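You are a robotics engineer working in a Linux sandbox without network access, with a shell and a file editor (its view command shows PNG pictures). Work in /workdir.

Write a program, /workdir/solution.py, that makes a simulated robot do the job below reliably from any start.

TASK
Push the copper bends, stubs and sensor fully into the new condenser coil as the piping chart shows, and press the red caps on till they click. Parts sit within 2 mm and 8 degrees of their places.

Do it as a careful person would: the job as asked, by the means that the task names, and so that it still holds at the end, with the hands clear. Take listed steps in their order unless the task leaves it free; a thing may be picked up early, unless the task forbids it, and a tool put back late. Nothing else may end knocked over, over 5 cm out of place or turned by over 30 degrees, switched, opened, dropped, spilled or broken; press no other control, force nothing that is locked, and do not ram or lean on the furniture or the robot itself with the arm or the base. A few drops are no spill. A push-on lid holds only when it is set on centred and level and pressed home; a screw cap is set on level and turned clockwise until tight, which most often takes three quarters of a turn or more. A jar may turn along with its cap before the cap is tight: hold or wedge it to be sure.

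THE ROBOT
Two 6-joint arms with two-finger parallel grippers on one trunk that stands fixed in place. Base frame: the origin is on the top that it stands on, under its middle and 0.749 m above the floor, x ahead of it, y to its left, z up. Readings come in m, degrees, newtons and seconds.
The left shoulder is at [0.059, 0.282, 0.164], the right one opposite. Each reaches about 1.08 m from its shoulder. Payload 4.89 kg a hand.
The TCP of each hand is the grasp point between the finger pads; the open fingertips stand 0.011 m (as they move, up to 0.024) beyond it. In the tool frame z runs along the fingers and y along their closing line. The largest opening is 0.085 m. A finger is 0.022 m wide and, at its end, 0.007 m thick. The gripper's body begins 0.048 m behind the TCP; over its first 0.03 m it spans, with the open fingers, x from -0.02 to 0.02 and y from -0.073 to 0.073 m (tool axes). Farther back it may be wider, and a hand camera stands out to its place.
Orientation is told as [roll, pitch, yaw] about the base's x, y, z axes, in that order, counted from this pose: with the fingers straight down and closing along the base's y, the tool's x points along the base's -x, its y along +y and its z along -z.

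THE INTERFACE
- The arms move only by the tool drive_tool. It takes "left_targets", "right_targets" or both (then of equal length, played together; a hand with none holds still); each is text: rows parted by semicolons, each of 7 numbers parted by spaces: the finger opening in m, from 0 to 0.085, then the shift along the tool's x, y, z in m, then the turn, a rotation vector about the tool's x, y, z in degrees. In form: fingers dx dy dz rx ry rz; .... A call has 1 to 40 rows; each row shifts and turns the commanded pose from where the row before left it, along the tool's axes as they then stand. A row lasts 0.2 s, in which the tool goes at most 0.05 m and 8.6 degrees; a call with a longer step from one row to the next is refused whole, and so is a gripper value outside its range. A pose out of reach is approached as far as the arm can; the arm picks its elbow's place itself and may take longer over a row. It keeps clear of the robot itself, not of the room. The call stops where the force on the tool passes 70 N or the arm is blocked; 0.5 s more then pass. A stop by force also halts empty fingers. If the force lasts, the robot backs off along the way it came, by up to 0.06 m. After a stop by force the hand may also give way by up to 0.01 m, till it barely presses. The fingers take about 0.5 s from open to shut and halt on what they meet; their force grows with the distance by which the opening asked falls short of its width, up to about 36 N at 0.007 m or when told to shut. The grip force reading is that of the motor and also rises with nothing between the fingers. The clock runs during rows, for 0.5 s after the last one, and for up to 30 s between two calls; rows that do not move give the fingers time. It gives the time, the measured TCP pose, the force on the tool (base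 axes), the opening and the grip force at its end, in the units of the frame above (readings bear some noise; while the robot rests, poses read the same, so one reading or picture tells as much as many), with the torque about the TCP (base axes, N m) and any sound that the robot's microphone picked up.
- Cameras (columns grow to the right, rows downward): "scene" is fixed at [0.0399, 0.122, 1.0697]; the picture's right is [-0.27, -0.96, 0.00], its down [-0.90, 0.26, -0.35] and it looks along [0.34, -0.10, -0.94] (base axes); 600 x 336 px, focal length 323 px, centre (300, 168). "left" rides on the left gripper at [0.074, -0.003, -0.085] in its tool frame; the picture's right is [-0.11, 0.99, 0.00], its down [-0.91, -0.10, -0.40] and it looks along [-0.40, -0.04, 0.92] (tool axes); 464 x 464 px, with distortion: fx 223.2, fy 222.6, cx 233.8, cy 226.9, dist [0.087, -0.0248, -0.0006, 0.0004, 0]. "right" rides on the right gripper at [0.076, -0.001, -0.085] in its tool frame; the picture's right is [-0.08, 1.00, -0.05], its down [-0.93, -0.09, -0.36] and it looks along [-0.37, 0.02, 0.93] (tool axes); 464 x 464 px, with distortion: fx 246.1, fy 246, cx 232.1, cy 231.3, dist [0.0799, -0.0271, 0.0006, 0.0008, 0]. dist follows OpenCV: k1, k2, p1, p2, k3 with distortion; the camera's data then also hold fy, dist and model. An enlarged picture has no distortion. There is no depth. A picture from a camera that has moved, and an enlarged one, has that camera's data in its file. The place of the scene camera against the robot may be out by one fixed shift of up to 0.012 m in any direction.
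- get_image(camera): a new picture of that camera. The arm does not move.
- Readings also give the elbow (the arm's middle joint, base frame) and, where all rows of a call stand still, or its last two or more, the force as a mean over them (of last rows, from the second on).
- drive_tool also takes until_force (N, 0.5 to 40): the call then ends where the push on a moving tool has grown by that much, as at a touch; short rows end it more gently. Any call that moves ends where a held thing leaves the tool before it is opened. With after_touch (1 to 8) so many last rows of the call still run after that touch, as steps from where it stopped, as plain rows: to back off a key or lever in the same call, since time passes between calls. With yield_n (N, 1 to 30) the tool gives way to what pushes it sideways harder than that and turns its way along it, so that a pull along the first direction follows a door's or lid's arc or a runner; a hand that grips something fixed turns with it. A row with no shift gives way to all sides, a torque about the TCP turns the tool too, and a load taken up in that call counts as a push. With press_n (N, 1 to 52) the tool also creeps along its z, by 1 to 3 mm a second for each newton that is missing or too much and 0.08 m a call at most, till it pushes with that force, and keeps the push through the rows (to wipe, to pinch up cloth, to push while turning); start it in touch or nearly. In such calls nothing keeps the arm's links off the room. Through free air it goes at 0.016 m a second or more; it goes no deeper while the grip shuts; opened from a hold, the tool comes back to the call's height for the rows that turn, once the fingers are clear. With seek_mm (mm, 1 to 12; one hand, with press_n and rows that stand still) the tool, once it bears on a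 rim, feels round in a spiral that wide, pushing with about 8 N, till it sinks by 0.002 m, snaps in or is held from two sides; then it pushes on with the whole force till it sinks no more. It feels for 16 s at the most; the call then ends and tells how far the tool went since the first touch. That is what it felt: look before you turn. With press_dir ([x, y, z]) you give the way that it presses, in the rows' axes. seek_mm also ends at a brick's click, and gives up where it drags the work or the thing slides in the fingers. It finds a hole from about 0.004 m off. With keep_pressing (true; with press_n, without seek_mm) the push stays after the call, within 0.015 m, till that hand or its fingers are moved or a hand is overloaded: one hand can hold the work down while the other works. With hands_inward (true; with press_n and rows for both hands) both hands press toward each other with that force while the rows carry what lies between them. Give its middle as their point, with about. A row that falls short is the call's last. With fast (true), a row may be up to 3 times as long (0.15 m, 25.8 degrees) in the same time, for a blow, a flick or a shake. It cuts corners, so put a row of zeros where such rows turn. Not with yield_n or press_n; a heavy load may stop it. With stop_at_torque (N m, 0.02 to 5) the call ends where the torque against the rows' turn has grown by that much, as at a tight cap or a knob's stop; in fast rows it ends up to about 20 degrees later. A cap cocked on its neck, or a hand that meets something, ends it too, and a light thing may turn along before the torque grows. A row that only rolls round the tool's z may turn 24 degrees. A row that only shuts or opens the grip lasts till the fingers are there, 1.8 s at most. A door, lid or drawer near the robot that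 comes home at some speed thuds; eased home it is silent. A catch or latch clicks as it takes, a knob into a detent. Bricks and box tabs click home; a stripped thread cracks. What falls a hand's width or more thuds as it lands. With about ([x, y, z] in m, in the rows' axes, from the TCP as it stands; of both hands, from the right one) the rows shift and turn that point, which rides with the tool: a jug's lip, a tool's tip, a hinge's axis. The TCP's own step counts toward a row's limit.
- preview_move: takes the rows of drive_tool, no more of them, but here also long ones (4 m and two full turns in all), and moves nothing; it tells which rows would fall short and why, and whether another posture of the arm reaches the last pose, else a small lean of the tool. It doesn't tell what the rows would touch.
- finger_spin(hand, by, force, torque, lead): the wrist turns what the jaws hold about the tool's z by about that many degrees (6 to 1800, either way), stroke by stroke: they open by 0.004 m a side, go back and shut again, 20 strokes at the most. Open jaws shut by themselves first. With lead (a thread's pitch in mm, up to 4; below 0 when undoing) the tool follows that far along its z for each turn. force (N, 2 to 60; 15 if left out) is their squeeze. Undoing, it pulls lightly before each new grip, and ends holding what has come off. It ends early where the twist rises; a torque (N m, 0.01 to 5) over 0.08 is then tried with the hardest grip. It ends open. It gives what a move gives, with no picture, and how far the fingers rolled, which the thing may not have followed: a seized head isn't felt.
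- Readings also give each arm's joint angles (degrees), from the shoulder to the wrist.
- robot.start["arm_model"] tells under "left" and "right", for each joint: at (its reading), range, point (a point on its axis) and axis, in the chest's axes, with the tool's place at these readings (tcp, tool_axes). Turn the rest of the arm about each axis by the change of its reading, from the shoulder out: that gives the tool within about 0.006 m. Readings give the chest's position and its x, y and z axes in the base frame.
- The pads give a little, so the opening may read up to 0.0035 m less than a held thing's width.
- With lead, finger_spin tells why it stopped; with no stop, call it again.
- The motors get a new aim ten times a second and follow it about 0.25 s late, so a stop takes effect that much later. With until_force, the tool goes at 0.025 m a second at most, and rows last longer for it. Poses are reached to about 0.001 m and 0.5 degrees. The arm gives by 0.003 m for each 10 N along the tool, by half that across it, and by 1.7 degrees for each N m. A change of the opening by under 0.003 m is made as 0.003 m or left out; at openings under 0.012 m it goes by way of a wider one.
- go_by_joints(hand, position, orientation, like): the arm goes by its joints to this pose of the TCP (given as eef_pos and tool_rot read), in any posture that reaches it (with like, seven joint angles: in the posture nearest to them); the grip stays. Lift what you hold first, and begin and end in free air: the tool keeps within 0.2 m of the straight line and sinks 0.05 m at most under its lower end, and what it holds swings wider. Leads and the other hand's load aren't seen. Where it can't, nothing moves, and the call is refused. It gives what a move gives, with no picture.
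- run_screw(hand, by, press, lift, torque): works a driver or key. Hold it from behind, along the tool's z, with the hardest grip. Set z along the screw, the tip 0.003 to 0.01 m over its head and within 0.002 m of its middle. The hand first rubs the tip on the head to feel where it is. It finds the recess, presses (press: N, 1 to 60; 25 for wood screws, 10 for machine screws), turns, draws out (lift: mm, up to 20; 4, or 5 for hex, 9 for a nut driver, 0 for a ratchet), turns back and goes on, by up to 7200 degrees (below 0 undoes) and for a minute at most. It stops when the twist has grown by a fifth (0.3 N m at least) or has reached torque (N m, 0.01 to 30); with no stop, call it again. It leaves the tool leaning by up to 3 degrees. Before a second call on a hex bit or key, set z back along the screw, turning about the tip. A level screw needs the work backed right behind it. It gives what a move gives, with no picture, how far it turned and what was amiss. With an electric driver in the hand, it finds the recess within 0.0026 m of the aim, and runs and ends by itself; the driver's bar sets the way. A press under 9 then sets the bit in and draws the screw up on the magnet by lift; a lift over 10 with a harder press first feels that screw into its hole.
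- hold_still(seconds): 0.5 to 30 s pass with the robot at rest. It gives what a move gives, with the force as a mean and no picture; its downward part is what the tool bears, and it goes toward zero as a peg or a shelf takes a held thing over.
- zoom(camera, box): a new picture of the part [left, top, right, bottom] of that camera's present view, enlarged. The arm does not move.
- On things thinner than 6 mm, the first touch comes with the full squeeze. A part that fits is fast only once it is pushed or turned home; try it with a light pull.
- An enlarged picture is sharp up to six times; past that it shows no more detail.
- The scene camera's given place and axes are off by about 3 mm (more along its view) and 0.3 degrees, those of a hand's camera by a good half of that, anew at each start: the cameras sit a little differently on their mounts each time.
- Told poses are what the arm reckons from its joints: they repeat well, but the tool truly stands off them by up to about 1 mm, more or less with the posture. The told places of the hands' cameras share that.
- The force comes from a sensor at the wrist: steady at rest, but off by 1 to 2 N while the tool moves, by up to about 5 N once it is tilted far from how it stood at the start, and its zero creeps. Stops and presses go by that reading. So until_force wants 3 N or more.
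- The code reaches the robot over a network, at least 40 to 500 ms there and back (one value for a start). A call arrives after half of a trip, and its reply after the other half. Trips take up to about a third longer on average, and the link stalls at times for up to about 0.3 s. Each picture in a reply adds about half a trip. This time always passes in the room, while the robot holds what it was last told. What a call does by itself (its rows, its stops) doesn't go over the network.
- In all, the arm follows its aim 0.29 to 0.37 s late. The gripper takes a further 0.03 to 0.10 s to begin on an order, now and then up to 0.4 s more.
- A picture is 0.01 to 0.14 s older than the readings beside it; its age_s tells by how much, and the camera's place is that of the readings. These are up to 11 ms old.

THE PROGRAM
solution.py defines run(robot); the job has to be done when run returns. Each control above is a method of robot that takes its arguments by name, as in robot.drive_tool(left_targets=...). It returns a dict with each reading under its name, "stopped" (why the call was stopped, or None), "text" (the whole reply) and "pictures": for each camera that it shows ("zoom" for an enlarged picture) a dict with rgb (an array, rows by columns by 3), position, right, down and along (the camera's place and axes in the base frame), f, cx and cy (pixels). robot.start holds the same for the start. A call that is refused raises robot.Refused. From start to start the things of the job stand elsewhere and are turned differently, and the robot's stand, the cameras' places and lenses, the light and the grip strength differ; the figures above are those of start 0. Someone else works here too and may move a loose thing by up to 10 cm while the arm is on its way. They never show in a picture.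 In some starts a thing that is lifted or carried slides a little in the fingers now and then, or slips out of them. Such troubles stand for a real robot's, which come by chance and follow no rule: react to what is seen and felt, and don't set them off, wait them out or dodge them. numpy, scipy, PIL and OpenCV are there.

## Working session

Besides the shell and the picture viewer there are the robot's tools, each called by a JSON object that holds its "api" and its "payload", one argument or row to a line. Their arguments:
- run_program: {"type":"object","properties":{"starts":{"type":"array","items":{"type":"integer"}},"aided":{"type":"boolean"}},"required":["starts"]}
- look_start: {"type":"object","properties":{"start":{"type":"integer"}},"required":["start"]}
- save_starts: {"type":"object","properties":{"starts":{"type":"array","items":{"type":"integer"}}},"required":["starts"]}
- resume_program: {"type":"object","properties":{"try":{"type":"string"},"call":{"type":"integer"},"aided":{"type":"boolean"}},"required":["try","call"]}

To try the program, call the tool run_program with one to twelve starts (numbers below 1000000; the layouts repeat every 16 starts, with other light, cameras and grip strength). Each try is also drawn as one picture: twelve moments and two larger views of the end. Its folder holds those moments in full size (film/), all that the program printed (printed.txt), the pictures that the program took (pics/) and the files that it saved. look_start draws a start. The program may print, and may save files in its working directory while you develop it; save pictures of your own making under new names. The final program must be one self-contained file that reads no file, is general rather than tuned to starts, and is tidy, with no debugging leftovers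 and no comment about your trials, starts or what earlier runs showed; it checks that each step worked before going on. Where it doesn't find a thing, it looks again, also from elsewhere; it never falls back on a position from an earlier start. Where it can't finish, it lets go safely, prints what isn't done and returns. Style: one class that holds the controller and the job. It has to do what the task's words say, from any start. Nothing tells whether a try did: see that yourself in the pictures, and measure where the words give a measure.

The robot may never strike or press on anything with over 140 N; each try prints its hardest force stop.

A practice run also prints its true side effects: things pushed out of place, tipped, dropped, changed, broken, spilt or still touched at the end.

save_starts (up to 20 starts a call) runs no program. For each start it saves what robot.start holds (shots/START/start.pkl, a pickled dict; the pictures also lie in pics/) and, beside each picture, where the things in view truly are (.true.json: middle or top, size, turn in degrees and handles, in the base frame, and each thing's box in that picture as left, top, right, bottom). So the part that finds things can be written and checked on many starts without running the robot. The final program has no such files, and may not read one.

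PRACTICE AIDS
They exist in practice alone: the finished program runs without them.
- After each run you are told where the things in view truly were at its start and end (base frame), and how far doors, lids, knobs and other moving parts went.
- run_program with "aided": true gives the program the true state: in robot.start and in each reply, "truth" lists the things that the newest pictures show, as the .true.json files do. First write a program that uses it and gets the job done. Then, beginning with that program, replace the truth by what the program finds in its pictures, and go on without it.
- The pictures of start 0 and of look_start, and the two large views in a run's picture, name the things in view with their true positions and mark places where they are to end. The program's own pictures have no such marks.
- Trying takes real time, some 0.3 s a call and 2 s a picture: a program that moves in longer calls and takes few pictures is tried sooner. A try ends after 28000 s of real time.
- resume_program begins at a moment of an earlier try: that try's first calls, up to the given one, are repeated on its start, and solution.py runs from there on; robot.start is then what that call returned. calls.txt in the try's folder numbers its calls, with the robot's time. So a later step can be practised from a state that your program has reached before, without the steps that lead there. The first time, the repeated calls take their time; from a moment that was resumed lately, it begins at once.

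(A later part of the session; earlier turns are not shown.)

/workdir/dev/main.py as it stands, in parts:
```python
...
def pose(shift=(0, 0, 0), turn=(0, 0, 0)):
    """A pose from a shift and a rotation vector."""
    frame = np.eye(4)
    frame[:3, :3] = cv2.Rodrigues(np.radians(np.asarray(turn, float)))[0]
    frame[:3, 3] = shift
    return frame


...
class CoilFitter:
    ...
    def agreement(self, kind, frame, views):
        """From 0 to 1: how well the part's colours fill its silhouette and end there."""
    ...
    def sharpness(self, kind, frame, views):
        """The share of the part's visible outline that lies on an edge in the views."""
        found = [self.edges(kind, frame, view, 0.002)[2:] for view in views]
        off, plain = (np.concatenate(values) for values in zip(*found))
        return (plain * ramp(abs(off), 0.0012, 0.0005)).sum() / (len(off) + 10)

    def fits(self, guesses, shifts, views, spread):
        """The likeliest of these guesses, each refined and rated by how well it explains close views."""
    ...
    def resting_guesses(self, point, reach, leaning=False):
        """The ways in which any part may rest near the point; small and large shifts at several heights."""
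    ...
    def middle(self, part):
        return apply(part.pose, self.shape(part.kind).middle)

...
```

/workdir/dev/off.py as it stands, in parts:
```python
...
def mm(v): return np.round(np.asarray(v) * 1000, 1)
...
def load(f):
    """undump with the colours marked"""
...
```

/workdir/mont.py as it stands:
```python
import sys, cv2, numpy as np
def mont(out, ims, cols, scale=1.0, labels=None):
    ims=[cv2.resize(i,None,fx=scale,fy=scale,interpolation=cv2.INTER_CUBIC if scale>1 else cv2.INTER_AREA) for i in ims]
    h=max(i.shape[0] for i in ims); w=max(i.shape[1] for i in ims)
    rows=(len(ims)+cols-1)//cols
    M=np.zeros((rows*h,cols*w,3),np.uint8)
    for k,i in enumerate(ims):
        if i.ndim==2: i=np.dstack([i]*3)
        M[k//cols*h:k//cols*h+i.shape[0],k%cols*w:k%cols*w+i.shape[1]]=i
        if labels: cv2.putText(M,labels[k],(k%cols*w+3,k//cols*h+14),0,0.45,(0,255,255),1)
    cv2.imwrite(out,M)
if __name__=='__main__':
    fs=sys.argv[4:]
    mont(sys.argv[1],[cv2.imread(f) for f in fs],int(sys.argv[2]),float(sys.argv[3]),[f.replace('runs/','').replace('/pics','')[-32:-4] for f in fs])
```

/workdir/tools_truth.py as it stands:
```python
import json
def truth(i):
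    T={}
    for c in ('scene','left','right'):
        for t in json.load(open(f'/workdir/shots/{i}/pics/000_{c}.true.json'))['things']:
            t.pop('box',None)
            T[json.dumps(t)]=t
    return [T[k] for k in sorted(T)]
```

```bash
cd /workdir/dev; cat off.py; cat show.py; cat hooks.py; cat reg.py; ls ../runs/055_start122 | head -80
```

```text
import sys, os; os.environ['OMP_NUM_THREADS']='1'; os.environ['OPENBLAS_NUM_THREADS']='1'
sys.path[:0]=['/workdir/dev','/workdir']
import pickle, glob, time, json
import main as M
from main import *
from mont import mont
from tools_truth import truth
np.set_printoptions(precision=4, suppress=True, linewidth=220)
def mm(v): return np.round(np.asarray(v) * 1000, 1)
KN={"short return bend":"short","tall crossover bend":"tall","necked liquid stub":"necked","collared gas stub":"collared","blue coil sensor":"sensor","red dust cap":"cap"}
def layout(i):
    P=[]
    for s in range(i%16,56,16):
        for t in truth(s):
            if t['name'] in KN and all(norm(np.array(t['centre'])-p['centre'])>.01 for p in P): P.append(t)
    return P
def fresh(s):
    return CoilFitter(SimpleNamespace(start=pickle.load(open(f'/workdir/shots/{s}/start.pkl','rb'))))
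def undump(f):
    d=pickle.load(open(f,'rb')); c=CoilFitter.__new__(CoilFitter); c.__dict__.update(d['self'])
    if c.chart is not None and c.chart.shape==(4,4): c.board=c.chart; c.chart=moved(c.chart,boxes(CHART))
    for v in d.get('views',[]):
        if hasattr(v,'seen'): v.seen=(v.seen/255).astype(np.float32)
    return c,d
_W={}
def balances(f):
    dd=os.path.dirname(f)
    if dd not in _W:
        L=[undump(g) for g in sorted(glob.glob(dd+'/*_coil.pkl'))]; L=[(c,d) for c,d in L if d['rim'] is not None]
        B={(h,'zoom'):c.tone_of(d['views']) for h,(c,d) in zip(('right','left'),L)}
        c,d=undump(sorted(glob.glob(dd+'/*_survey.pkl'))[0])
        for h in SIDE: B[h,'whole']=c.tone_of([v for v in d['views'] if abs(c.lens[h].focal[0]-v.focal[0])<.01][:2])
        _W[dd]=B
    return _W[dd]
def load(f):
    """undump with the colours marked"""
    c,d=undump(f); c.random=np.random.default_rng(0)
    if not getattr(c,'tone',None): c.tone=balances(f)
    if '_survey' in f:
        for v in d['views']: c.mark_parts(v,v.camera[:3,3]*[1,1,0]+[.075,0,0],*c.tone[min(SIDE,key=lambda h:abs(c.lens[h].focal[0]-v.focal[0])),'whole'])
    elif '_held' in f:
        for v in d['views']:
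            c.mark_held(v,np.array([0,0,.03]),*c.tone[OTHER[c.worker],'zoom'])
            v.seen=1-ramp(np.percentile(v.light,70)-v.light,.3,.5)*(1-np.maximum(v.warm,v.blue))
    elif '_fit' in f:
        if 'point' not in d: d['point']=np.mean([apply(fr,c.shape(k).middle) for k,fr in d['guesses']],0)
        h=min(SIDE,key=lambda h:norm((c.tool(h)@c.mount[h]-d['views'][-1].camera)[:3,3]))
        for v in d['views']: c.mark_parts(v,d['point'],*c.tone[h,'zoom'])
    return c,d
"""show.py pkl... : views with the fitted outline and masks"""
from off import *
CROP=float(os.environ.get('CROP',.065))
def panels(c,d,r=None,masks=True,size=300):
    r=r or d['result']; out=[]
    for v in d['views']:
        im=v.rgb[...,::-1].copy()
        pts=project(v,apply(r.pose,c.outline(r.kind,r.pose,v)[0]))
        for q in pts[::2]: cv2.circle(im,tuple(int(x) for x in q),1,(0,255,0),-1)
        out.append(im)
        if masks:
            m=np.dstack([v.blue,v.warm,v.red*v.warm])*200+(1-v.seen[...,None])*55
            out.append(m.astype(np.uint8))
        ctr=pts.mean(0); k=size/(CROP*pixels_per_metre(v,r.pose[:3,3])); A=np.array([[k,0,size/2-k*ctr[0]],[0,k,size/2-k*ctr[1]]])
        out[-1]=cv2.warpAffine(out[-1],A,(size,size)); out[-2]=cv2.warpAffine(v.rgb[...,::-1].copy(),A,(size,size))
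        for q in pts[::2]@A[:,:2].T+A[:,2]:
            for j in (-1,-2): cv2.circle(out[j],tuple(int(x+.5) for x in q),0,(255,255,255),-1)
    return out
if __name__=='__main__':
    ims=[];lab=[]
    for a in sys.argv[1:]:
        run,s,k=a.split(':'); f=glob.glob(f'/workdir/runs/{int(run):03d}_start{s}/{int(k):03d}_*.pkl')[0]
        c,d=load(f)
        if os.environ.get('REFIT') and '_fit' in f: d['result']=c.fit_resting(d['point'],d['views'])
        if os.environ.get('REFIT') and '_held' in f: d['result']=c.fit_held(d['views'])
        P=panels(c,d)[:4]; ims+=P; lab+=[a+' %s %.2f'%(d['result'].kind,d['result'].quality)]*len(P)
    mont('/workdir/pics/a.png',ims,4,labels=lab)


# ---- development hooks (not part of the final program)
import pickle, time, traceback, copy
np.set_printoptions(precision=4, suppress=True, linewidth=220)
TN = {"short": "short return", "tall": "tall cross", "necked": "necked", "collared": "collared", "sensor": "coil sensor", "cap": "dust cap"}
LOG = []
MAXSET, MAXT = 14, 2000
INJECT = {}; FORCEDRAG = {}
def log(*a):
    LOG.append(' '.join(str(x) for x in a))
    open('log.txt', 'a').write(LOG[-1] + '\n')
def mm(v): return np.round(np.asarray(v) * 1000, 1)
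class Rec:
    def __init__(s, r): s.r = r; s.start = r.start; s.Refused = r.Refused; s.truth = r.start.get('truth') or []; s.n = 0; s.pics = 0
    def __getattr__(s, name):
        def f(**kw):
            rep = getattr(s.r, name)(**kw); s.n += 1
            if name in ('zoom', 'get_image'): s.truth = rep.get('truth') or []; s.pics += 1
            if rep.get('stopped') and 'as much as was asked' not in rep['stopped']: log('   STOP call', s.n, rep['stopped'][:200])
            if name == 'drive_tool':
                ex = [l for l in rep['text'].split('\n') if not l.startswith(('left_', 'right_', 'right joints', 'left joints', 'chest', 't:', 'stopped', 'stops so far', 'hardest press'))]
                if ex: log('   NOTE call', s.n, 't', rep['t'], str(ex)[:300])
            return rep
        return f
def slim(views): return [SimpleNamespace(**{k: ((v * 255).astype(np.uint8) if k == 'seen' else v) for k, v in vars(w).items() if k not in ('warm', 'red', 'blue', 'ground', 'warmth', 'light')}) for w in views]
class Dev(CoilFitter):
    k = 0
    def dump(s, tag, **kw):
        s.k += 1
        kw['self'] = {k: v for k, v in vars(s).items() if k != 'robot'}
        kw['self']['state'] = {k: v for k, v in s.state.items() if k != 'pictures'}
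        kw['truth'] = s.robot.truth; kw['call'] = s.robot.n
        kw['self']['lens'] = {k: SimpleNamespace(**dict(vars(v), rgb=np.zeros(v.rgb.shape[:2] + (0,)))) for k, v in s.lens.items()}
        pickle.dump(kw, open('%03d_%s.pkl' % (s.k, tag), 'wb'))
    def true(s, kind, p):
        c = [t for t in s.robot.truth if TN[kind] in t['name']]
        if not c: return None
        t = min(c, key=lambda t: norm(np.array(t['centre']) - p))
        return t if norm(np.array(t['centre']) - p) < 0.03 else None
    def cmp(s, kind, T):
        p = apply(T, s.shape(kind).middle); t = s.true(kind, p)
        tilt = np.degrees(np.arccos(np.clip(T[2, 2], -1, 1))); yaw = np.degrees(np.arctan2(T[1, 0], T[0, 0]))
        o = f'{kind} at {mm(p)} tilt {tilt:.1f}'
        if t: o += f' ERR {mm(p - t["centre"])} truetilt {t["tilt"]}' + (f' dyaw {(yaw - t["yaw"] + 90) % 180 - 90:.1f}' if kind in SPAN else '')
        return o
    def fit_coil(s, views, coil, rim_height=None):
        s.dump('coil', views=views, coil=coil, rim=rim_height)
        r = super().fit_coil(views, coil, rim_height); log('coil', r[0], mm(r[1][:3, 3]), turn_of(r[1]), rim_height); return r
    def locate_chart(s, view):
        s.dump('chart', views=[view]); r = super().locate_chart(view); log('chart', apply(inv(s.work), r[0][0, 9:12]), s.decode_chart(r[1]) is not None); return r
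    def find_parts(s, views):
        s.dump('survey', views=slim(views)); t = time.process_time()
        r = super().find_parts(views)
        log('survey', s.k, 'call', s.robot.n, 'cpu %.1f' % (time.process_time() - t))
        for p in r: log('    S %.2f' % p.quality, s.cmp(p.kind, p.pose))
        return r
    def fit_held(s, views):
        r = super().fit_held(views); s.dump('held', views=slim(views), result=r); d = r.pose @ inv(s.held.pose)
        log('  held', s.k, 'q %.2f' % r.quality, 'foot moved', mm((r.pose - s.held.pose)[:3, 3]), np.round(turn_of(d), 1), s.cmp(r.kind, s.tool(s.worker) @ r.pose)); return r
    def fit_resting(s, point, views):
        r = super().fit_resting(point, views); s.dump('fit', views=slim(views), point=point, result=r)
        log('  fit', s.k, len(views), 'q %.2f' % r.quality, s.cmp(r.kind, r.pose)); return r
    def handle(s, part, kinds):
        log('HANDLE', part.kind, mm(s.middle(part)), 'call', s.robot.n, 't', s.state['t'], 'cpu %.0f' % time.process_time())
        return super().handle(part, kinds)
    def pick(s, part, grip):
        log('  pick', grip.hand, 'w', mm(grip.width), 'cost %.1f' % grip.cost, 'tooltilt %.0f' % np.degrees(np.arccos(min(1, -grip.tool[2, 2]))), 'room', mm(s.room(grip, s.obstacles(but=part))), 'q', np.round(joints_for(grip.hand, grip.tool)), 'call', s.robot.n)
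        super().pick(part, grip); log('  picked', mm(s.state[grip.hand + '_opening']), 't', s.state['t'])
    def measure_held(s, hand):
        k = s.held.kind; r = np.random.default_rng(int(s.state['t'] * 100))
        if INJECT.get(k) and not s.held.measured and r.random() < INJECT[k].pop():
            try: way = s.route(hand, s.easiest(hand, [(0, s.work @ downward((0.12, SIDE[hand] * .04, .24), y)) for y in (35, -35, 145, -145)], 0, .02)) or []
            except RuntimeError: way = []
            way = way[:int(r.random() ** 2 * len(way))]
            while way and abs(apply(inv(s.work), way[-1][:3, 3])[0]) < .06 and abs(apply(inv(s.work), way[-1][:3, 3])[1]) < .22: way.pop()
            if way: s.go(hand, *way)
            w = s.held.width; s.held = None; s.set_gap(hand, w + .01); s.drive(hand, np.zeros((3, 6))); s.nset -= 1
            raise s.missing('INJECTED drop of ' + k + ' at %s' % mm(apply(inv(s.work), s.tool(hand)[:3, 3])))
        return super().measure_held(hand)
    def plan_drag(s, part):
        r = super().plan_drag(part); log('  DRAG', r[0], 'tooltilt %.0f' % np.degrees(np.arccos(min(1, -r[1][2, 2]))), mm(r[2]), 'call', s.robot.n); return r
    def plan_grip(s, part):
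        if part.pose[2, 2] < .5 and FORCEDRAG.get(part.kind): FORCEDRAG[part.kind] -= 1; return None
        return super().plan_grip(part)
    def feel_down(s, hand, goal, force):
        r = super().feel_down(hand, goal, force); log('  feel', mm(s.tool(hand)[:3, 3] - (s.tgt if s.tgt is not None else goal)[:3, 3]), s.state[hand + '_wrist_force']); return r
    tgt = None
    def insert(s, placing):
        log('  insert', placing.slot.label, 'tooltilt %.0f' % np.degrees(np.arccos(min(1, -placing.tool[2, 2]))), 'room', mm(s.room(placing, s.obstacles())), 'call', s.robot.n); s.tgt = placing.tool
        try: r = super().insert(placing)
        finally: s.tgt = None
        if not r: log('  INSERT FAILED')
        return r
    def set_down(s, rest):
        log('  SETDOWN', mm(rest.pose[:3, 3]), 'upright' if rest.pose[2, 2] > .9 else 'lying', 'call', s.robot.n); return super().set_down(rest)
    top = None
    def press(s, hand, force):
        a = s.tool(hand)[:3, 3]; c = s.clicks; r = super().press(hand, force)
        if s.top is not None: log('  press', s.pk, hand, 'from', mm(a - s.top), 'to', mm(s.tool(hand)[:3, 3] - s.top), s.state[hand + '_wrist_force'], 'click' if s.clicks > c else '')
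        return r
    def press_home(s, hand, slot):
        s.top = apply(s.seat(hand, slot), (0, 0, HEIGHT[slot.kind] * s.scale + fingertip(0))); s.pk = slot.kind
        try: return super().press_home(hand, slot)
        finally: s.top = None
    nset = 0
    def attempt(s, step, *a):
        if s.nset > MAXSET or s.state['t'] > MAXT: raise KeyError('abort')
        try: step(*a); return True
        except (RuntimeError, ValueError, cv2.error) as e:
            s.nset += 1
            log('SETBACK', e, 'call', s.robot.n, 't', s.state['t'], [f.name for f in traceback.extract_tb(e.__traceback__)][1:]); s.dump('setback'); return False
    def final(s):
        if not s.robot.truth or not s.slots: return
        seen = {}
        for h, y in (('left', 0.1), ('right', -0.1)):
            s.set_gap(h, WIDE); s.travel(h, s.work @ downward((0.0, y, 0.25)))
            for dy in (-0.05, 0.05):
                s.look(h, apply(s.work, (0, y + dy, 0.1)), 0.08)
                for i, sl in enumerate(s.slots):
                    t = s.true(sl.kind, apply(s.work @ sl.pose, s.shape(sl.kind).middle))
                    if t: seen[i] = t
        for i, sl in enumerate(s.slots):
            t = seen.get(i)
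            log('FINAL', sl.kind, sl.label, *((mm(t['centre'] - apply(s.work @ sl.pose, s.shape(sl.kind).middle)), t['tilt'], t['foot_top_z']) if t else ['MISSING']))
def run(robot):
    t = time.time(); d = Dev(Rec(robot))
    try:
        d.run(); log('END', sum(s.home for s in d.slots), 'calls', d.robot.n, 'pics', d.robot.pics, 't', d.state['t'], 'real %.0f cpu %.0f' % (time.time() - t, time.process_time()))
        d.final()
    except Exception:
        log(traceback.format_exc()); print('CRASH'); d.dump('crash')
"""reg.py tag runs..: store results of all fits for comparing"""
from off import *
from multiprocessing import Pool
def one(f):
    c,d=load(f)
    if '_held' in f:
        r=c.fit_held(d['views']); p=apply(c.tool(c.worker),c.middle(r))
    else:
        r=c.fit_resting(d['point'],d['views']); p=c.middle(r)
    L=[t for t in d['truth'] if t['name'] in KN]; t=min(L,key=lambda t:norm(t['centre']-p),default=None)
    t=t if t and norm(t['centre']-p)<.025 else None
    return f[8:-4],(r.kind,float(r.quality),p,r.pose,t)
if __name__=='__main__':
    fs=sorted(sum((glob.glob(f'../runs/{a}/*_fit.pkl')+glob.glob(f'../runs/{a}/*_held.pkl') for a in sys.argv[2:]),[]))
    pickle.dump(dict(Pool(2).imap(one,fs)),open(f'reg_{sys.argv[1]}.pk','wb'))
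046_setback.pkl
047_survey.pkl
048_fit.pkl
049_fit.pkl
050_fit.pkl
051_setback.pkl
052_survey.pkl
053_fit.pkl
054_fit.pkl
055_fit.pkl
056_setback.pkl
057_survey.pkl
058_fit.pkl
059_fit.pkl
060_fit.pkl
061_fit.pkl
062_fit.pkl
063_setback.pkl
064_fit.pkl
065_fit.pkl
066_setback.pkl
067_fit.pkl
068_fit.pkl
069_setback.pkl
070_survey.pkl
071_fit.pkl
072_fit.pkl
073_fit.pkl
074_fit.pkl
075_fit.pkl
076_setback.pkl
077_fit.pkl
078_fit.pkl
079_setback.pkl
080_fit.pkl
081_fit.pkl
082_setback.pkl
083_survey.pkl
084_fit.pkl
085_fit.pkl
086_fit.pkl
087_fit.pkl
088_fit.pkl
089_setback.pkl
090_fit.pkl
091_fit.pkl
092_setback.pkl
093_survey.pkl
094_fit.pkl
095_fit.pkl
096_fit.pkl
097_fit.pkl
098_fit.pkl
099_setback.pkl
100_fit.pkl
101_fit.pkl
102_setback.pkl
calls.txt
film
film.png
log.txt
pics
printed.txt
solution.py
```

```bash
cd /workdir/dev; cat ../runs/055_start122/printed.txt | cut -c1-220 | head -70; cat mkres.py; cat j3.py; cat j2.py
```

```text
CRASH
"""mkres.py state.pkl [script.py]: solution.py that goes on from a dumped state"""
import sys, pickle, base64
d=pickle.load(open(sys.argv[1],'rb')); st=d['self']
body=open(sys.argv[2]).read() if len(sys.argv)>2 else '''
def job(d):
    d.prepare = lambda: None
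    d.run(); log('END', sum(s.home for s in d.slots)); d.final()
'''
src=open('/workdir/dev/main.py').read()+open('/workdir/dev/hooks.py').read()+body+f'''
def run(robot):
    import base64
    st = pickle.loads(base64.b64decode({base64.b64encode(pickle.dumps(st))!r}))
    d = Dev.__new__(Dev); d.__dict__.update(st); d.robot = Rec(robot); d.robot.n = {d.get('call',0)}
    try: job(d)
    except Exception:
        log(traceback.format_exc()); print('CRASH')
'''
open('/workdir/solution.py','w').write(src); print('call',d.get('call'))

MAXT = 5000; MAXSET = 12
WALL = {'sensor': [1, -1, 1, 1, 1, 1]}; SLOTDROP = {'sensor': 1}; STAGES = STAGES[:-1]
def raw_drop(s, hand):
    h = s.held; s.held = None; s.set_gap(hand, h.width + .005); s.drive(hand, np.zeros((3, 6))); return h
def wall_drop(s, hand, side):
    r = np.random.default_rng(int(s.state['t'] * 100)); k = s.held.kind; solids = s.obstacles(); load = s.load(hand); C = []
    mid = apply(s.held.pose, s.shape(k).middle)
    for _ in range(30000):
        p = np.array([side * r.uniform(.036, .052), r.uniform(-.1, .1), r.uniform(.018, .04)])
        t = s.work @ pose(p, (0, 0, r.uniform(0, 360))) @ pose(turn=(r.uniform(25, 65), 0, 0)) @ downward((0, 0, 0), r.uniform(0, 360)) @ pose(-mid)
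        ax = (inv(s.work) @ t @ s.held.pose)[:3, 2]
        if (abs(ax[1]) > .96 or abs(s.held.pose[2, 2]) > .5) and all(s.clearance(hand, pose((side * z * .5, 0, z)) @ t, round(s.held.width + .005, 3), solids, .008, load) > .0015 for z in (0, .025, .05)):
            C.append((abs(p[0]) + .3 * p[2] + .02 * abs(ax[0]), t))
    for _, t in sorted(C, key=lambda c: c[0])[:8]:
        try: s.travel(hand, pose((side * .025, 0, .05)) @ t)
        except RuntimeError:
            if s.held is None: raise
            continue
        s.follow(hand, [t], until_force=8); break
    raw_drop(s, hand); s.nset -= 1; log('  at', mm(apply(inv(s.work) @ s.tool(hand), mid))); s.follow(hand, [t @ pose((0, 0, -.03))], .004, until_force=10)
    raise s.missing('INJECTED drop of ' + k + ' at %s' % mm(apply(inv(s.work) @ s.tool(hand), mid)))
_mh, _fd = Dev.measure_held, Dev.feel_down
def mh(s, hand):
    if WALL.get(s.held.kind): wall_drop(s, hand, WALL[s.held.kind].pop())
    return _mh(s, hand)
def fd(s, hand, goal, force):
    if s.tgt is not None and SLOTDROP.get(s.held.kind):
        SLOTDROP[s.held.kind] -= 1; log('  SLOTDROP'); s.held = raw_drop(s, hand); h = s.held; s.held = None
        s.back_off(hand, .04); s.held = h; s.set_gap(hand, 0)
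    return _fd(s, hand, goal, force)
Dev.measure_held, Dev.feel_down = mh, fd
_cmp = Dev.cmp
Dev.cmp = lambda s, kind, T: _cmp(s, kind, T) + ' W%s ax%s' % (mm(apply(inv(s.work) @ T, s.shape(kind).middle)), np.round((inv(s.work) @ T)[:3, 2], 1))
def job(d):
    def prep(d):
        d.state = d.robot.hold_still(seconds=0.5); d.aim = {h: d.tool(h) for h in SIDE}
        log('opening', d.state['right_opening'])
        d.held = SimpleNamespace(kind='sensor', pose=np.array(HELD), width=.0113, measured=False)
        d.attempt(d.measure_held, 'right'); d.recover()
    Dev.prepare = prep
    d.run(); log('END', sum(s.home for s in d.slots)); d.final()
HELD = [[-0.9998632944465965, 0.0022474709705581526, 0.01638112611011181, -0.0002903254820880764], [0.002223744765209348, 0.9999964522240834, -0.0014664577955598188, -0.0002435545463494902], [-0.016384363814872176, -0.0014298298791997394, -0.9998647449574861, 0.049797065679840734], [0.0, 0.0, 0.0, 1.0]]

_pg = Dev.plan_grip
def pg(s, part):
    g = WALL.get(part.kind) and s.cheapest([g for g in s.grips(part.kind, part.pose) if abs(g.hold[2, 2]) < .1 and g.width > .01], s.obstacles(but=part))
    return g or _pg(s, part)
Dev.plan_grip = pg

MAXT = 5000; MAXSET = 12
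WALL = {'sensor': [1, -1, 1, 1], 'cap': [-1, 1]}; SLOTDROP = {'sensor': 1, 'cap': 1}
def raw_drop(s, hand):
    h = s.held; s.held = None; s.set_gap(hand, h.width + .008); s.drive(hand, np.zeros((3, 6))); return h
def wall_drop(s, hand, side):
    r = np.random.default_rng(int(s.state['t'] * 100)); k = s.held.kind; solids = s.obstacles(); load = s.load(hand); C = []
    mid = apply(s.held.pose, s.shape(k).middle)
    for _ in range(6000):
        p = np.array([side * r.uniform(.036, .06), r.uniform(-.1, .1), r.uniform(.02, .11)])
        t = s.work @ pose(p, (0, 0, r.uniform(0, 360))) @ pose(turn=(r.uniform(0, 65), 0, 0)) @ downward((0, 0, 0), r.uniform(0, 360)) @ pose(-mid)
        ax = (inv(s.work) @ t @ s.held.pose)[:3, 2]
        if all(s.clearance(hand, raised(t, z), round(s.held.width + .008, 3), solids, .01, load) > .004 for z in (0, .025, .05)):
            C.append((abs(p[0]) + .3 * p[2] + .02 * abs(ax[0]), t))
    for _, t in sorted(C, key=lambda c: c[0])[:8]:
        try: s.travel(hand, raised(t, .05))
        except RuntimeError:
            if s.held is None: raise
            continue
        s.follow(hand, [t], until_force=8); break
    raw_drop(s, hand); s.nset -= 1
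    raise s.missing('INJECTED drop of ' + k + ' at %s' % mm(apply(inv(s.work) @ s.tool(hand), mid)))
_mh, _fd = Dev.measure_held, Dev.feel_down
def mh(s, hand):
    if WALL.get(s.held.kind): wall_drop(s, hand, WALL[s.held.kind].pop())
    return _mh(s, hand)
def fd(s, hand, goal, force):
    if s.tgt is not None and SLOTDROP.get(s.held.kind):
        SLOTDROP[s.held.kind] -= 1; log('  SLOTDROP'); s.held = raw_drop(s, hand); h = s.held; s.held = None
        s.back_off(hand, .04); s.held = h; s.set_gap(hand, 0)
    return _fd(s, hand, goal, force)
Dev.measure_held, Dev.feel_down = mh, fd
_cmp = Dev.cmp
Dev.cmp = lambda s, kind, T: _cmp(s, kind, T) + ' W%s ax%s' % (mm(apply(inv(s.work) @ T, s.shape(kind).middle)), np.round((inv(s.work) @ T)[:3, 2], 1))
def job(d):
    def prep(d):
        d.state = d.robot.hold_still(seconds=0.5); d.aim = {h: d.tool(h) for h in SIDE}
        log('opening', d.state['right_opening'])
        d.held = SimpleNamespace(kind='sensor', pose=np.array(HELD), width=.0113, measured=False)
        d.attempt(d.measure_held, 'right'); d.recover()
    Dev.prepare = prep
    d.run(); log('END', sum(s.home for s in d.slots)); d.final()
HELD = [[-0.9998632944465965, 0.0022474709705581526, 0.01638112611011181, -0.0002903254820880764], [0.002223744765209348, 0.9999964522240834, -0.0014664577955598188, -0.0002435545463494902], [-0.016384363814872176, -0.0014298298791997394, -0.9998647449574861, 0.049797065679840734], [0.0, 0.0, 0.0, 1.0]]
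```

```bash
cd /workdir/dev; cut -c1-200 ../runs/055_start122/log.txt | head -70; python3 show.py 55:122:48 55:122:50 55:122:53
```

```text
opening 0.0112
  at [ 42.2 -33.6  30.5]
SETBACK INJECTED drop of sensor at [ 51.1 -51.   54.4] call 565 t 1093.4 ['mh', 'wall_drop']
survey 47 call 591 cpu 7.9
    S 0.37 necked at [ 221.2 -132.7   16.9] tilt 0.0 W[-106.     4.8   21.8] ax[0. 0. 1.]
    S 0.79 cap at [ 221.6 -271.6    3.5] tilt 180.0 ERR [ 0.6 -0.6 -0.5] truetilt 0 W[ -95.4 -133.7    8.4] ax[ 0. -0. -1.]
    S 0.47 necked at [313.1 395.4   1. ] tilt 90.0 W[-53.3 538.3   5.9] ax[ 0.1 -1.   0. ]
    S 0.59 sensor at [367.2 465.8   4.7] tilt 90.0 W[ -4.5 612.5   9.6] ax[ 0.6 -0.8  0. ]
    S 0.67 cap at [ 444.2 -138.9    7.5] tilt 0.0 W[116.9  15.2  12.4] ax[0. 0. 1.]
    S 0.56 cap at [289.5 355.1   4. ] tilt 90.0 W[-73.9 496.4   8.9] ax[-0.3  0.9  0. ]
    S 0.51 necked at [317.4 447.6   1. ] tilt 90.0 W[-52.8 590.7   5.9] ax[ 0.1 -1.   0. ]
    S 0.61 sensor at [ 428.  -143.9    0.7] tilt 90.0 ERR [ 0.   0.1 -0.3] truetilt 90 W[101.1   9.    5.6] ax[ 0.3 -0.9  0. ]
    S 0.29 necked at [282.2 373.2  16.9] tilt 0.0 W[-82.5 513.9  21.8] ax[0. 0. 1.]
HANDLE sensor [ 428.  -143.9    0.7] call 591 t 1129.4 cpu 31
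  fit 48 2 q 0.81 cap at [ 444.3 -139.4    4.1] tilt 1.0 W[117.1  14.7   9. ] ax[-0. -0.  1.]
HANDLE sensor [367.2 465.8   4.7] call 595 t 1142.8 cpu 33
  fit 49 2 q 0.44 sensor at [370.4 461.6   0.8] tilt 89.1 W[ -1.1 608.5   5.7] ax[ 0.6 -0.8  0. ]
  fit 50 3 q 0.42 sensor at [370.7 461.4  -0.2] tilt 91.0 W[ -0.7 608.4   4.7] ax[ 0.6 -0.8 -0. ]
SETBACK what looked like a sensor is none on a closer look call 601 t 1159.5 ['handle', 'handle', 'examine']
survey 52 call 627 cpu 5.6
    S 0.35 necked at [ 223.6 -130.6   16.9] tilt 0.0 W[-103.7    7.1   21.8] ax[0. 0. 1.]
    S 0.78 cap at [ 220.9 -271.9    3.5] tilt 0.0 ERR [-0.1 -0.9 -0.5] truetilt 0 W[ -96.  -134.     8.4] ax[0. 0. 1.]
    S 0.53 cap at [289.8 354.8   4. ] tilt 90.0 W[-73.5 496.1   8.9] ax[-0.3  0.9  0. ]
    S 0.55 necked at [316.3 402.5   1. ] tilt 90.0 W[-50.7 545.6   5.9] ax[-0.1  1.   0. ]
    S 0.51 sensor at [379.2 447.8   4.7] tilt 90.0 W[  8.8 595.4   9.6] ax[-0.6  0.8  0. ]
    S 0.70 cap at [ 443.6 -139.2    7.5] tilt 0.0 ERR [-0.4 -0.2  3.5] truetilt 0 W[116.3  14.7  12.4] ax[0. 0. 1.]
    S 0.41 necked at [282.8 373.2  16.9] tilt 0.0 W[-81.9 513.9  21.8] ax[0. 0. 1.]
    S 0.49 necked at [319.8 447.2  17. ] tilt 90.0 W[-50.4 590.4  21.9] ax[-0.2 -1.   0. ]
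    S 0.65 sensor at [ 428.3 -144.1    0.7] tilt 90.0 W[101.4   8.8   5.6] ax[ 0.3 -0.9  0. ]
HANDLE sensor [ 428.3 -144.1    0.7] call 627 t 1202.2 cpu 52
  fit 53 2 q 0.81 cap at [ 444.2 -139.6    4.1] tilt 0.9 W[116.9  14.5   9. ] ax[-0. -0.  1.]
HANDLE sensor [379.2 447.8   4.7] call 631 t 1213.5 cpu 53
  fit 54 2 q 0.41 sensor at [375.5 451.9   1.7] tilt 90.6 W[  4.8 599.3   6.7] ax[-0.5  0.9 -0. ]
  fit 55 3 q 0.35 sensor at [378.7 448.5  -0.2] tilt 87.6 W[  8.2 596.1   4.7] ax[-0.5  0.8  0. ]
SETBACK what looked like a sensor is none on a closer look call 637 t 1230.2 ['handle', 'handle', 'examine']
survey 57 call 663 cpu 5.9
    S 0.36 necked at [ 223.  -128.7   16.9] tilt 0.0 W[-104.5    9.    21.8] ax[0. 0. 1.]
    S 0.79 cap at [ 221.1 -271.9    3.5] tilt 180.0 ERR [ 0.1 -0.9 -0.5] truetilt 0 W[ -95.8 -134.     8.4] ax[ 0. -0. -1.]
    S 0.54 cap at [288.8 354.8   4. ] tilt 90.0 W[-74.6 496.    8.9] ax[ 0.3 -0.9  0. ]
    S 0.55 necked at [315.5 397.7   1. ] tilt 90.0 W[-51.1 540.7   5.9] ax[-0.1  1.   0. ]
    S 0.53 sensor at [377.7 450.6   0.7] tilt 90.0 W[  7.1 598.1   5.6] ax[-0.6  0.8  0. ]
    S 0.71 cap at [ 443.6 -139.7    7.5] tilt 0.0 W[116.3  14.3  12.4] ax[0. 0. 1.]
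    S 0.38 necked at [281.6 372.5  16.9] tilt 0.0 W[-83.  513.2  21.8] ax[0. 0. 1.]
    S 0.47 necked at [317.1 444.4   1. ] tilt 90.0 W[-53.  587.5   5.9] ax[ 0.1 -1.   0. ]
    S 0.65 sensor at [ 428.  -144.3    0.7] tilt 90.0 ERR [ 0.  -0.3 -0.3] truetilt 90 W[101.1   8.5   5.6] ax[ 0.3 -0.9  0. ]
HANDLE cap [ 443.6 -139.7    7.5] call 663 t 1271.9 cpu 73
  fit 58 2 q 0.79 cap at [ 444.2 -139.7    4. ] tilt 0.3 W[116.9  14.4   8.9] ax[-0. -0.  1.]
HANDLE cap [ 221.1 -271.9    3.5] call 667 t 1284.5 cpu 75
  fit 59 2 q 0.91 cap at [ 221.6 -271.7    3. ] tilt 0.9 ERR [ 0.6 -0.7 -1. ] truetilt 0 W[ -95.3 -133.7    8. ] ax[ 0. -0.  1.]
HANDLE sensor [ 428.  -144.3    0.7] call 671 t 1293.2 cpu 76
  fit 60 2 q 0.79 cap at [ 444.2 -139.4    4.3] tilt 2.1 W[117.   14.6   9.3] ax[-0. -0.  1.]
HANDLE necked [ 223.  -128.7   16.9] call 675 t 1301.2 cpu 77
  fit 61 2 q 0.28 collared at [ 215.2 -136.    20.9] tilt 88.5 W[-111.7    1.1   25.8] ax[-0.1  1.   0. ]
  fit 62 3 q 0.17 collared at [ 215.3 -136.7   20.9] tilt 81.0 W[-111.5    0.4   25.9] ax[ 0.  -1.   0.2]
SETBACK what looked like a necked stub is none on a closer look call 681 t 1317.6 ['handle', 'handle', 'examine']
HANDLE necked [281.6 372.5  16.9] call 682 t 1327.3 cpu 90
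  fit 64 2 q 0.38 cap at [289.1 363.5   3.3] tilt 90.8 W[-74.9 504.7   8.2] ax[ 0.4 -0.9 -0. ]
  fit 65 3 q 0.51 necked at [287.1 360.8   2.1] tilt 91.1 W[-76.7 501.9   7. ] ax[-0.4  0.9 -0. ]
SETBACK what looked like a necked stub is none on a closer look call 688 t 1339.6 ['handle', 'handle', 'examine']
HANDLE necked [315.5 397.7   1. ] call 689 t 1348.6 cpu 101
  fit 67 2 q 0.28 sensor at [316.4 390.5   0.5] tilt 89.3 W[-49.7 533.7   5.5] ax[ 0.1 -1.   0. ]
  fit 68 3 q 0.28 sensor at [315.  390.6   1.7] tilt 88.6 W[-51.1 533.6   6.6] ax[ 0. -1.  0.]
SETBACK the necked stub is gone on a closer look call 695 t 1360.0 ['handle', 'handle', 'examine']
survey 70 call 720 cpu 6.7
    S 0.37 necked at [ 220.6 -133.6   16.9] tilt 0.0 W[-106.5    3.9   21.8] ax[0. 0. 1.]
    S 0.80 cap at [ 221.6 -271.6    3.5] tilt 180.0 ERR [ 0.6 -0.6 -0.5] truetilt 0 W[ -95.4 -133.7    8.4] ax[ 0. -0. -1.]
    S 0.48 necked at [313.1 395.4   1. ] tilt 90.0 W[-53.3 538.3   5.9] ax[ 0.1 -1.   0. ]
    S 0.50 sensor at [379.5 448.8   0.7] tilt 90.0 W[  8.9 596.4   5.6] ax[-0.6  0.8  0. ]
    S 0.67 cap at [ 444.2 -139.1    7.5] tilt 0.0 W[116.9  14.9  12.4] ax[0. 0. 1.]
    S 0.56 cap at [290.1 353.3   4. ] tilt 90.0 W[-73.2 494.6   8.9] ax[ 0.3 -0.9  0. ]
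```

View /workdir/pics/a.png

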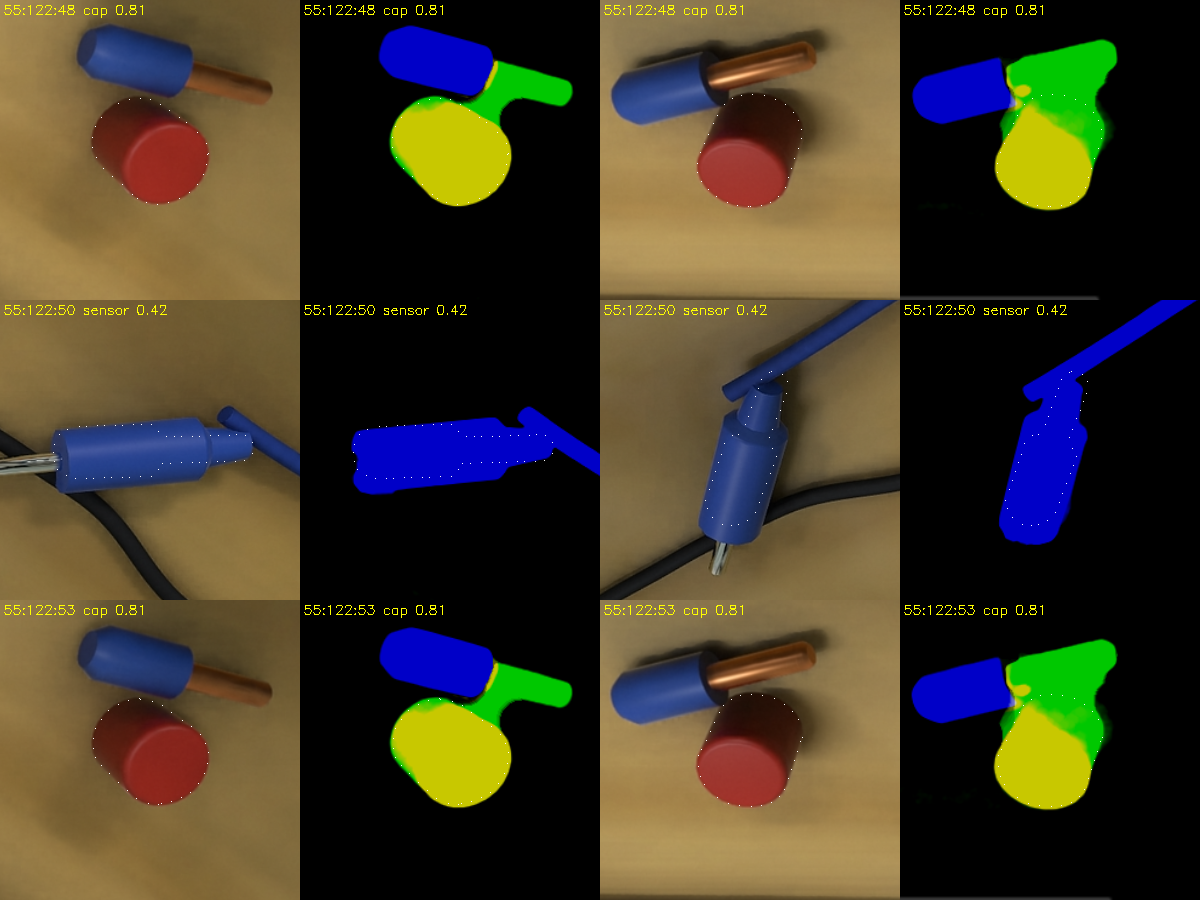

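```bash
cd /workdir/dev; cat > t53.py <<'E'
from off import *
for k in sys.argv[2:]:
    c,d=load(glob.glob(f'../runs/{sys.argv[1]}/{int(k):03d}_fit.pkl')[0]); p=d['point']; V=d['views']
    print(k, [(q.kind, mm(c.middle(q)-p)) for q in c.parts if norm(c.middle(q)-p)<.05])
    for leaning in (0,1):
        for f in c.fits(*c.resting_guesses(p,.03,leaning),V,(0.005, 0.005, 0.002, 5 + 10 * leaning, 5 + 10 * leaning, 15)):
            if f.quality>.45: print('  ',leaning,f.kind,'%.2f'%f.quality,mm(c.middle(f)-p),np.round(f.pose[:3,2],1),'%.2f %.2f'%(c.agreement(f.kind,f.pose,V),c.sharpness(f.kind,f.pose,V)))
E
python3 t53.py 055_start122 48 60
```

```text
48 [('cap', array([16.2,  5. ,  6.8])), ('sensor', array([0., 0., 0.]))]
   0 sensor 0.73 [-0.1  0.4  0.1] [ 0.3 -1.   0. ] 0.59 0.90
   0 sensor 0.73 [-0.1  0.4  0.2] [ 0.3 -1.   0. ] 0.59 0.91
   0 cap 0.46 [10.   6.6  7.7] [-0.9  0.4 -0. ] 0.52 0.40
   0 cap 0.46 [ 9.6  6.8 11.2] [ 0.9 -0.4 -0. ] 0.49 0.42
   0 sensor 0.64 [-0.4 -1.5  3.1] [ 0.3 -1.   0.1] 0.54 0.75
   0 cap 0.81 [16.3  4.5  3.4] [-0.  0.  1.] 0.74 0.88
   0 cap 0.80 [16.3  4.5  2.4] [ 0. -0. -1.] 0.73 0.87
   0 cap 0.66 [15.9  4.5  2.9] [-0.9  0.4  0. ] 0.69 0.64
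   0 cap 0.65 [16.3  4.3  3.4] [ 0.9 -0.4 -0. ] 0.68 0.61
   0 sensor 0.73 [-0.1  0.4  0. ] [ 0.3 -1.   0. ] 0.59 0.90
   0 cap 0.80 [16.3  4.5  3.4] [-0.  0.  1.] 0.74 0.87
   0 cap 0.61 [15.6  4.3  4.8] [ 0.5  0.9 -0. ] 0.69 0.54
   0 cap 0.80 [16.3  4.5  2.5] [ 0. -0. -1.] 0.74 0.87
   0 cap 0.55 [14.6  2.6  6.8] [-0.7 -0.7  0. ] 0.65 0.46
   0 sensor 0.73 [-0.2  0.   0.8] [ 0.3 -1.   0. ] 0.58 0.91
   0 cap 0.80 [16.2  4.4  3.7] [-0.  0.  1.] 0.74 0.86
   0 cap 0.58 [15.9  2.4  5.7] [ 0.  0. -1.] 0.68 0.50
   0 sensor 0.63 [-0.4 -1.6  3.1] [ 0.3 -1.   0.1] 0.54 0.75
   1 cap 0.49 [10.5  6.2  7.8] [-0.9  0.3  0. ] 0.54 0.44
   1 cap 0.52 [10.7  6.4  8.9] [-0.9  0.3  0.2] 0.54 0.49
   1 cap 0.52 [11.3  6.   8.7] [ 0.9 -0.3 -0.1] 0.55 0.49
   1 cap 0.47 [ 9.7  6.8 10.3] [-0.9  0.3  0. ] 0.50 0.43
   1 cap 0.47 [ 9.7  7.2 12.2] [ 0.9 -0.4 -0.4] 0.48 0.45
   1 cap 0.78 [16.2  4.5  3.4] [-0.  0.  1.] 0.74 0.83
   1 cap 0.79 [16.3  4.5  2.4] [ 0. -0. -1.] 0.73 0.85
   1 cap 0.64 [16.1  4.4  3.6] [ 0.9 -0.4 -0. ] 0.68 0.60
   1 cap 0.63 [15.7  4.8  4.9] [ 0.8 -0.4 -0.3] 0.68 0.59
   1 cap 0.69 [15.   4.6  4.8] [ 0.3 -0.1  0.9] 0.71 0.67
   1 cap 0.62 [15.5  2.5  6.4] [0.2 1.  0.1] 0.67 0.57
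   1 cap 0.71 [15.8  3.6  4.7] [0.  0.2 1. ] 0.74 0.68
   1 cap 0.56 [14.8  2.9  7.1] [0.7 0.7 0. ] 0.65 0.48
   1 cap 0.71 [15.6  3.7  3.5] [-0.1 -0.1 -1. ] 0.72 0.70
   1 cap 0.63 [15.3  2.9  5.9] [0.2 0.3 0.9] 0.69 0.57
   1 cap 0.51 [15.2  0.4 10.2] [0.2 1.  0.2] 0.57 0.46
   1 cap 0.49 [14.5  0.8  8.8] [-0.1  0.  -1. ] 0.59 0.40
   1 cap 0.53 [16.5  0.8 12.6] [-0.2 -0.5  0.9] 0.55 0.51
60 [('cap', array([16.2,  4.7,  3.3])), ('sensor', array([0., 0., 0.]))]
   0 cap 0.46 [9.2 6.8 3. ] [-1.   0.2 -0. ] 0.58 0.36
   0 sensor 0.70 [-0.2  0.9  0.3] [ 0.3 -1.   0. ] 0.55 0.89
   0 cap 0.56 [10.6  6.4  8.1] [-1.   0.3  0. ] 0.64 0.50
   0 cap 0.53 [10.7  6.4  7.4] [ 1.  -0.3 -0. ] 0.62 0.45
   0 cap 0.49 [10.7  6.1  7.2] [-0. -0. -1.] 0.61 0.38
   0 cap 0.48 [10.3  6.1  6.9] [-0.  0.  1.] 0.60 0.38
   0 sensor 0.70 [-0.1  0.9  0.5] [ 0.3 -1.   0. ] 0.55 0.89
   0 cap 0.55 [10.   6.2 10.6] [-1.   0.2  0. ] 0.62 0.49
   0 cap 0.54 [10.4  6.1 11. ] [ 1.  -0.2 -0. ] 0.61 0.48
   0 cap 0.57 [10.9  6.2 10.5] [-0.  0.  1.] 0.62 0.53
   0 cap 0.53 [10.5  6.3 10.1] [ 0. -0. -1.] 0.61 0.47
   0 cap 0.71 [15.9  4.6  2.9] [-1.   0.3 -0. ] 0.71 0.72
   0 cap 0.70 [16.4  4.4  3.2] [ 1.  -0.2  0. ] 0.71 0.68
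   0 cap 0.79 [16.3  4.9  2.7] [ 0.  0. -1.] 0.73 0.85
   0 cap 0.79 [16.2  4.9  3.6] [-0. -0.  1.] 0.73 0.85
   0 sensor 0.70 [-0.2  0.9  0.3] [ 0.3 -1.   0. ] 0.55 0.89
   0 cap 0.67 [15.3  4.8  4.8] [ 1.  -0.2  0. ] 0.72 0.62
   0 cap 0.66 [12.1  5.7  8.2] [-1.   0.2 -0. ] 0.69 0.63
   0 cap 0.79 [16.2  4.9  3.8] [-0. -0.  1.] 0.73 0.85
   0 cap 0.78 [16.3  4.9  2.8] [ 0.  0. -1.] 0.73 0.85
   0 sensor 0.70 [-0.1  0.9  0.6] [ 0.3 -1.   0. ] 0.55 0.88
   0 cap 0.67 [12.5  5.8  9.1] [ 1.  -0.2  0.1] 0.68 0.66
   0 cap 0.64 [11.9  5.8  9.2] [-1.   0.2 -0.1] 0.68 0.61
   0 cap 0.67 [12.9  6.1  8.9] [-0. -0.  1.] 0.67 0.66
   0 cap 0.68 [12.7  6.2  8.3] [ 0.1  0.  -1. ] 0.67 0.69
   0 cap 0.47 [15.7  4.6 18.6] [ 1.  -0.3 -0. ] 0.54 0.41
   0 cap 0.53 [15.7  4.8 18.1] [-0. -0.  1.] 0.54 0.51
   0 cap 0.48 [15.5  4.8 18.1] [-0.9  0.3  0. ] 0.54 0.43
   0 cap 0.52 [15.8  4.8 17.3] [ 0.  0. -1.] 0.54 0.50
   1 cap 0.53 [9.8 6.4 3.9] [-1.   0.2 -0.2] 0.60 0.47
   1 cap 0.56 [10.2  6.4  5.4] [-0.9  0.2 -0.4] 0.60 0.53
   1 cap 0.56 [10.4  5.9  4.4] [ 1.  -0.   0.3] 0.60 0.52
   1 cap 0.50 [9.9 6.6 4.8] [-0.3  0.1  1. ] 0.58 0.43
   1 cap 0.56 [10.6  6.2  8.1] [-1.   0.2 -0. ] 0.64 0.49
   1 cap 0.58 [10.6  5.9  9.6] [-1.   0.2  0.2] 0.63 0.54
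   1 cap 0.64 [11.1  6.1  8.6] [-0.9  0.2 -0.4] 0.66 0.63
   1 cap 0.58 [11.2  6.   8.8] [-0. -0. -1.] 0.63 0.54
   1 cap 0.69 [11.9  6.3  9.7] [-0.2  0.   1. ] 0.66 0.72
   1 cap 0.54 [ 9.8  6.2 10.7] [-1.   0.2  0.1] 0.61 0.49
   1 cap 0.50 [ 9.5  6.4 12.2] [ 1.  -0.2 -0.2] 0.57 0.43
   1 cap 0.56 [ 9.9  6.2 11.7] [-0.9  0.2 -0.2] 0.61 0.52
   1 cap 0.54 [10.4  6.5 11.5] [-0.2  0.1  1. ] 0.61 0.48
   1 cap 0.49 [ 9.7  6.4 11.1] [ 0.  -0.1 -1. ] 0.58 0.42
   1 cap 0.70 [15.7  4.8  4.2] [ 1.  -0.2  0.2] 0.73 0.68
   1 cap 0.72 [16.   4.6  2.9] [-1.   0.3 -0. ] 0.71 0.73
   1 cap 0.79 [16.2  4.9  3.7] [-0.  0.  1.] 0.73 0.86
   1 cap 0.69 [15.2  4.9  4.3] [-0.9  0.2 -0.2] 0.72 0.65
   1 cap 0.80 [16.2  4.9  3.7] [-0.1 -0.   1. ] 0.73 0.87
   1 cap 0.66 [12.1  5.5  8.3] [-1.   0.2 -0.1] 0.69 0.63
   1 cap 0.68 [15.7  5.2  7. ] [-0.5  0.1  0.9] 0.72 0.64
   1 cap 0.58 [14.1  4.5  6.5] [ 1.  -0.1 -0.2] 0.66 0.50
   1 cap 0.79 [16.   4.7  3.9] [0. 0. 1.] 0.73 0.85
   1 cap 0.66 [11.8  5.8  9.3] [-0.9  0.2 -0.3] 0.68 0.64
   1 cap 0.67 [11.8  5.7  9. ] [-1.   0.2 -0.2] 0.68 0.67
   1 cap 0.64 [12.5  5.   9. ] [1.  0.  0.2] 0.66 0.63
   1 cap 0.67 [12.5  6.2 11.5] [-0.5  0.1  0.9] 0.66 0.68
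   1 cap 0.53 [14.2  6.1 14.8] [-0.2  0.1  1. ] 0.60 0.46
   1 cap 0.55 [13.3  5.5 13.2] [-0.8  0.2 -0.6] 0.65 0.48
   1 cap 0.49 [15.5  4.8 18.3] [-0.9  0.3  0. ] 0.54 0.45
   1 cap 0.47 [15.8  4.8 18.8] [ 0.9 -0.4 -0. ] 0.54 0.41
   1 cap 0.53 [15.5  5.2 18.5] [-0.2  0.1  1. ] 0.54 0.53
   1 cap 0.53 [15.2  5.7 18.5] [-0.1  0.1  1. ] 0.54 0.53
   1 cap 0.46 [15.6  5.  19.9] [-0.8  0.3 -0.5] 0.51 0.41
```

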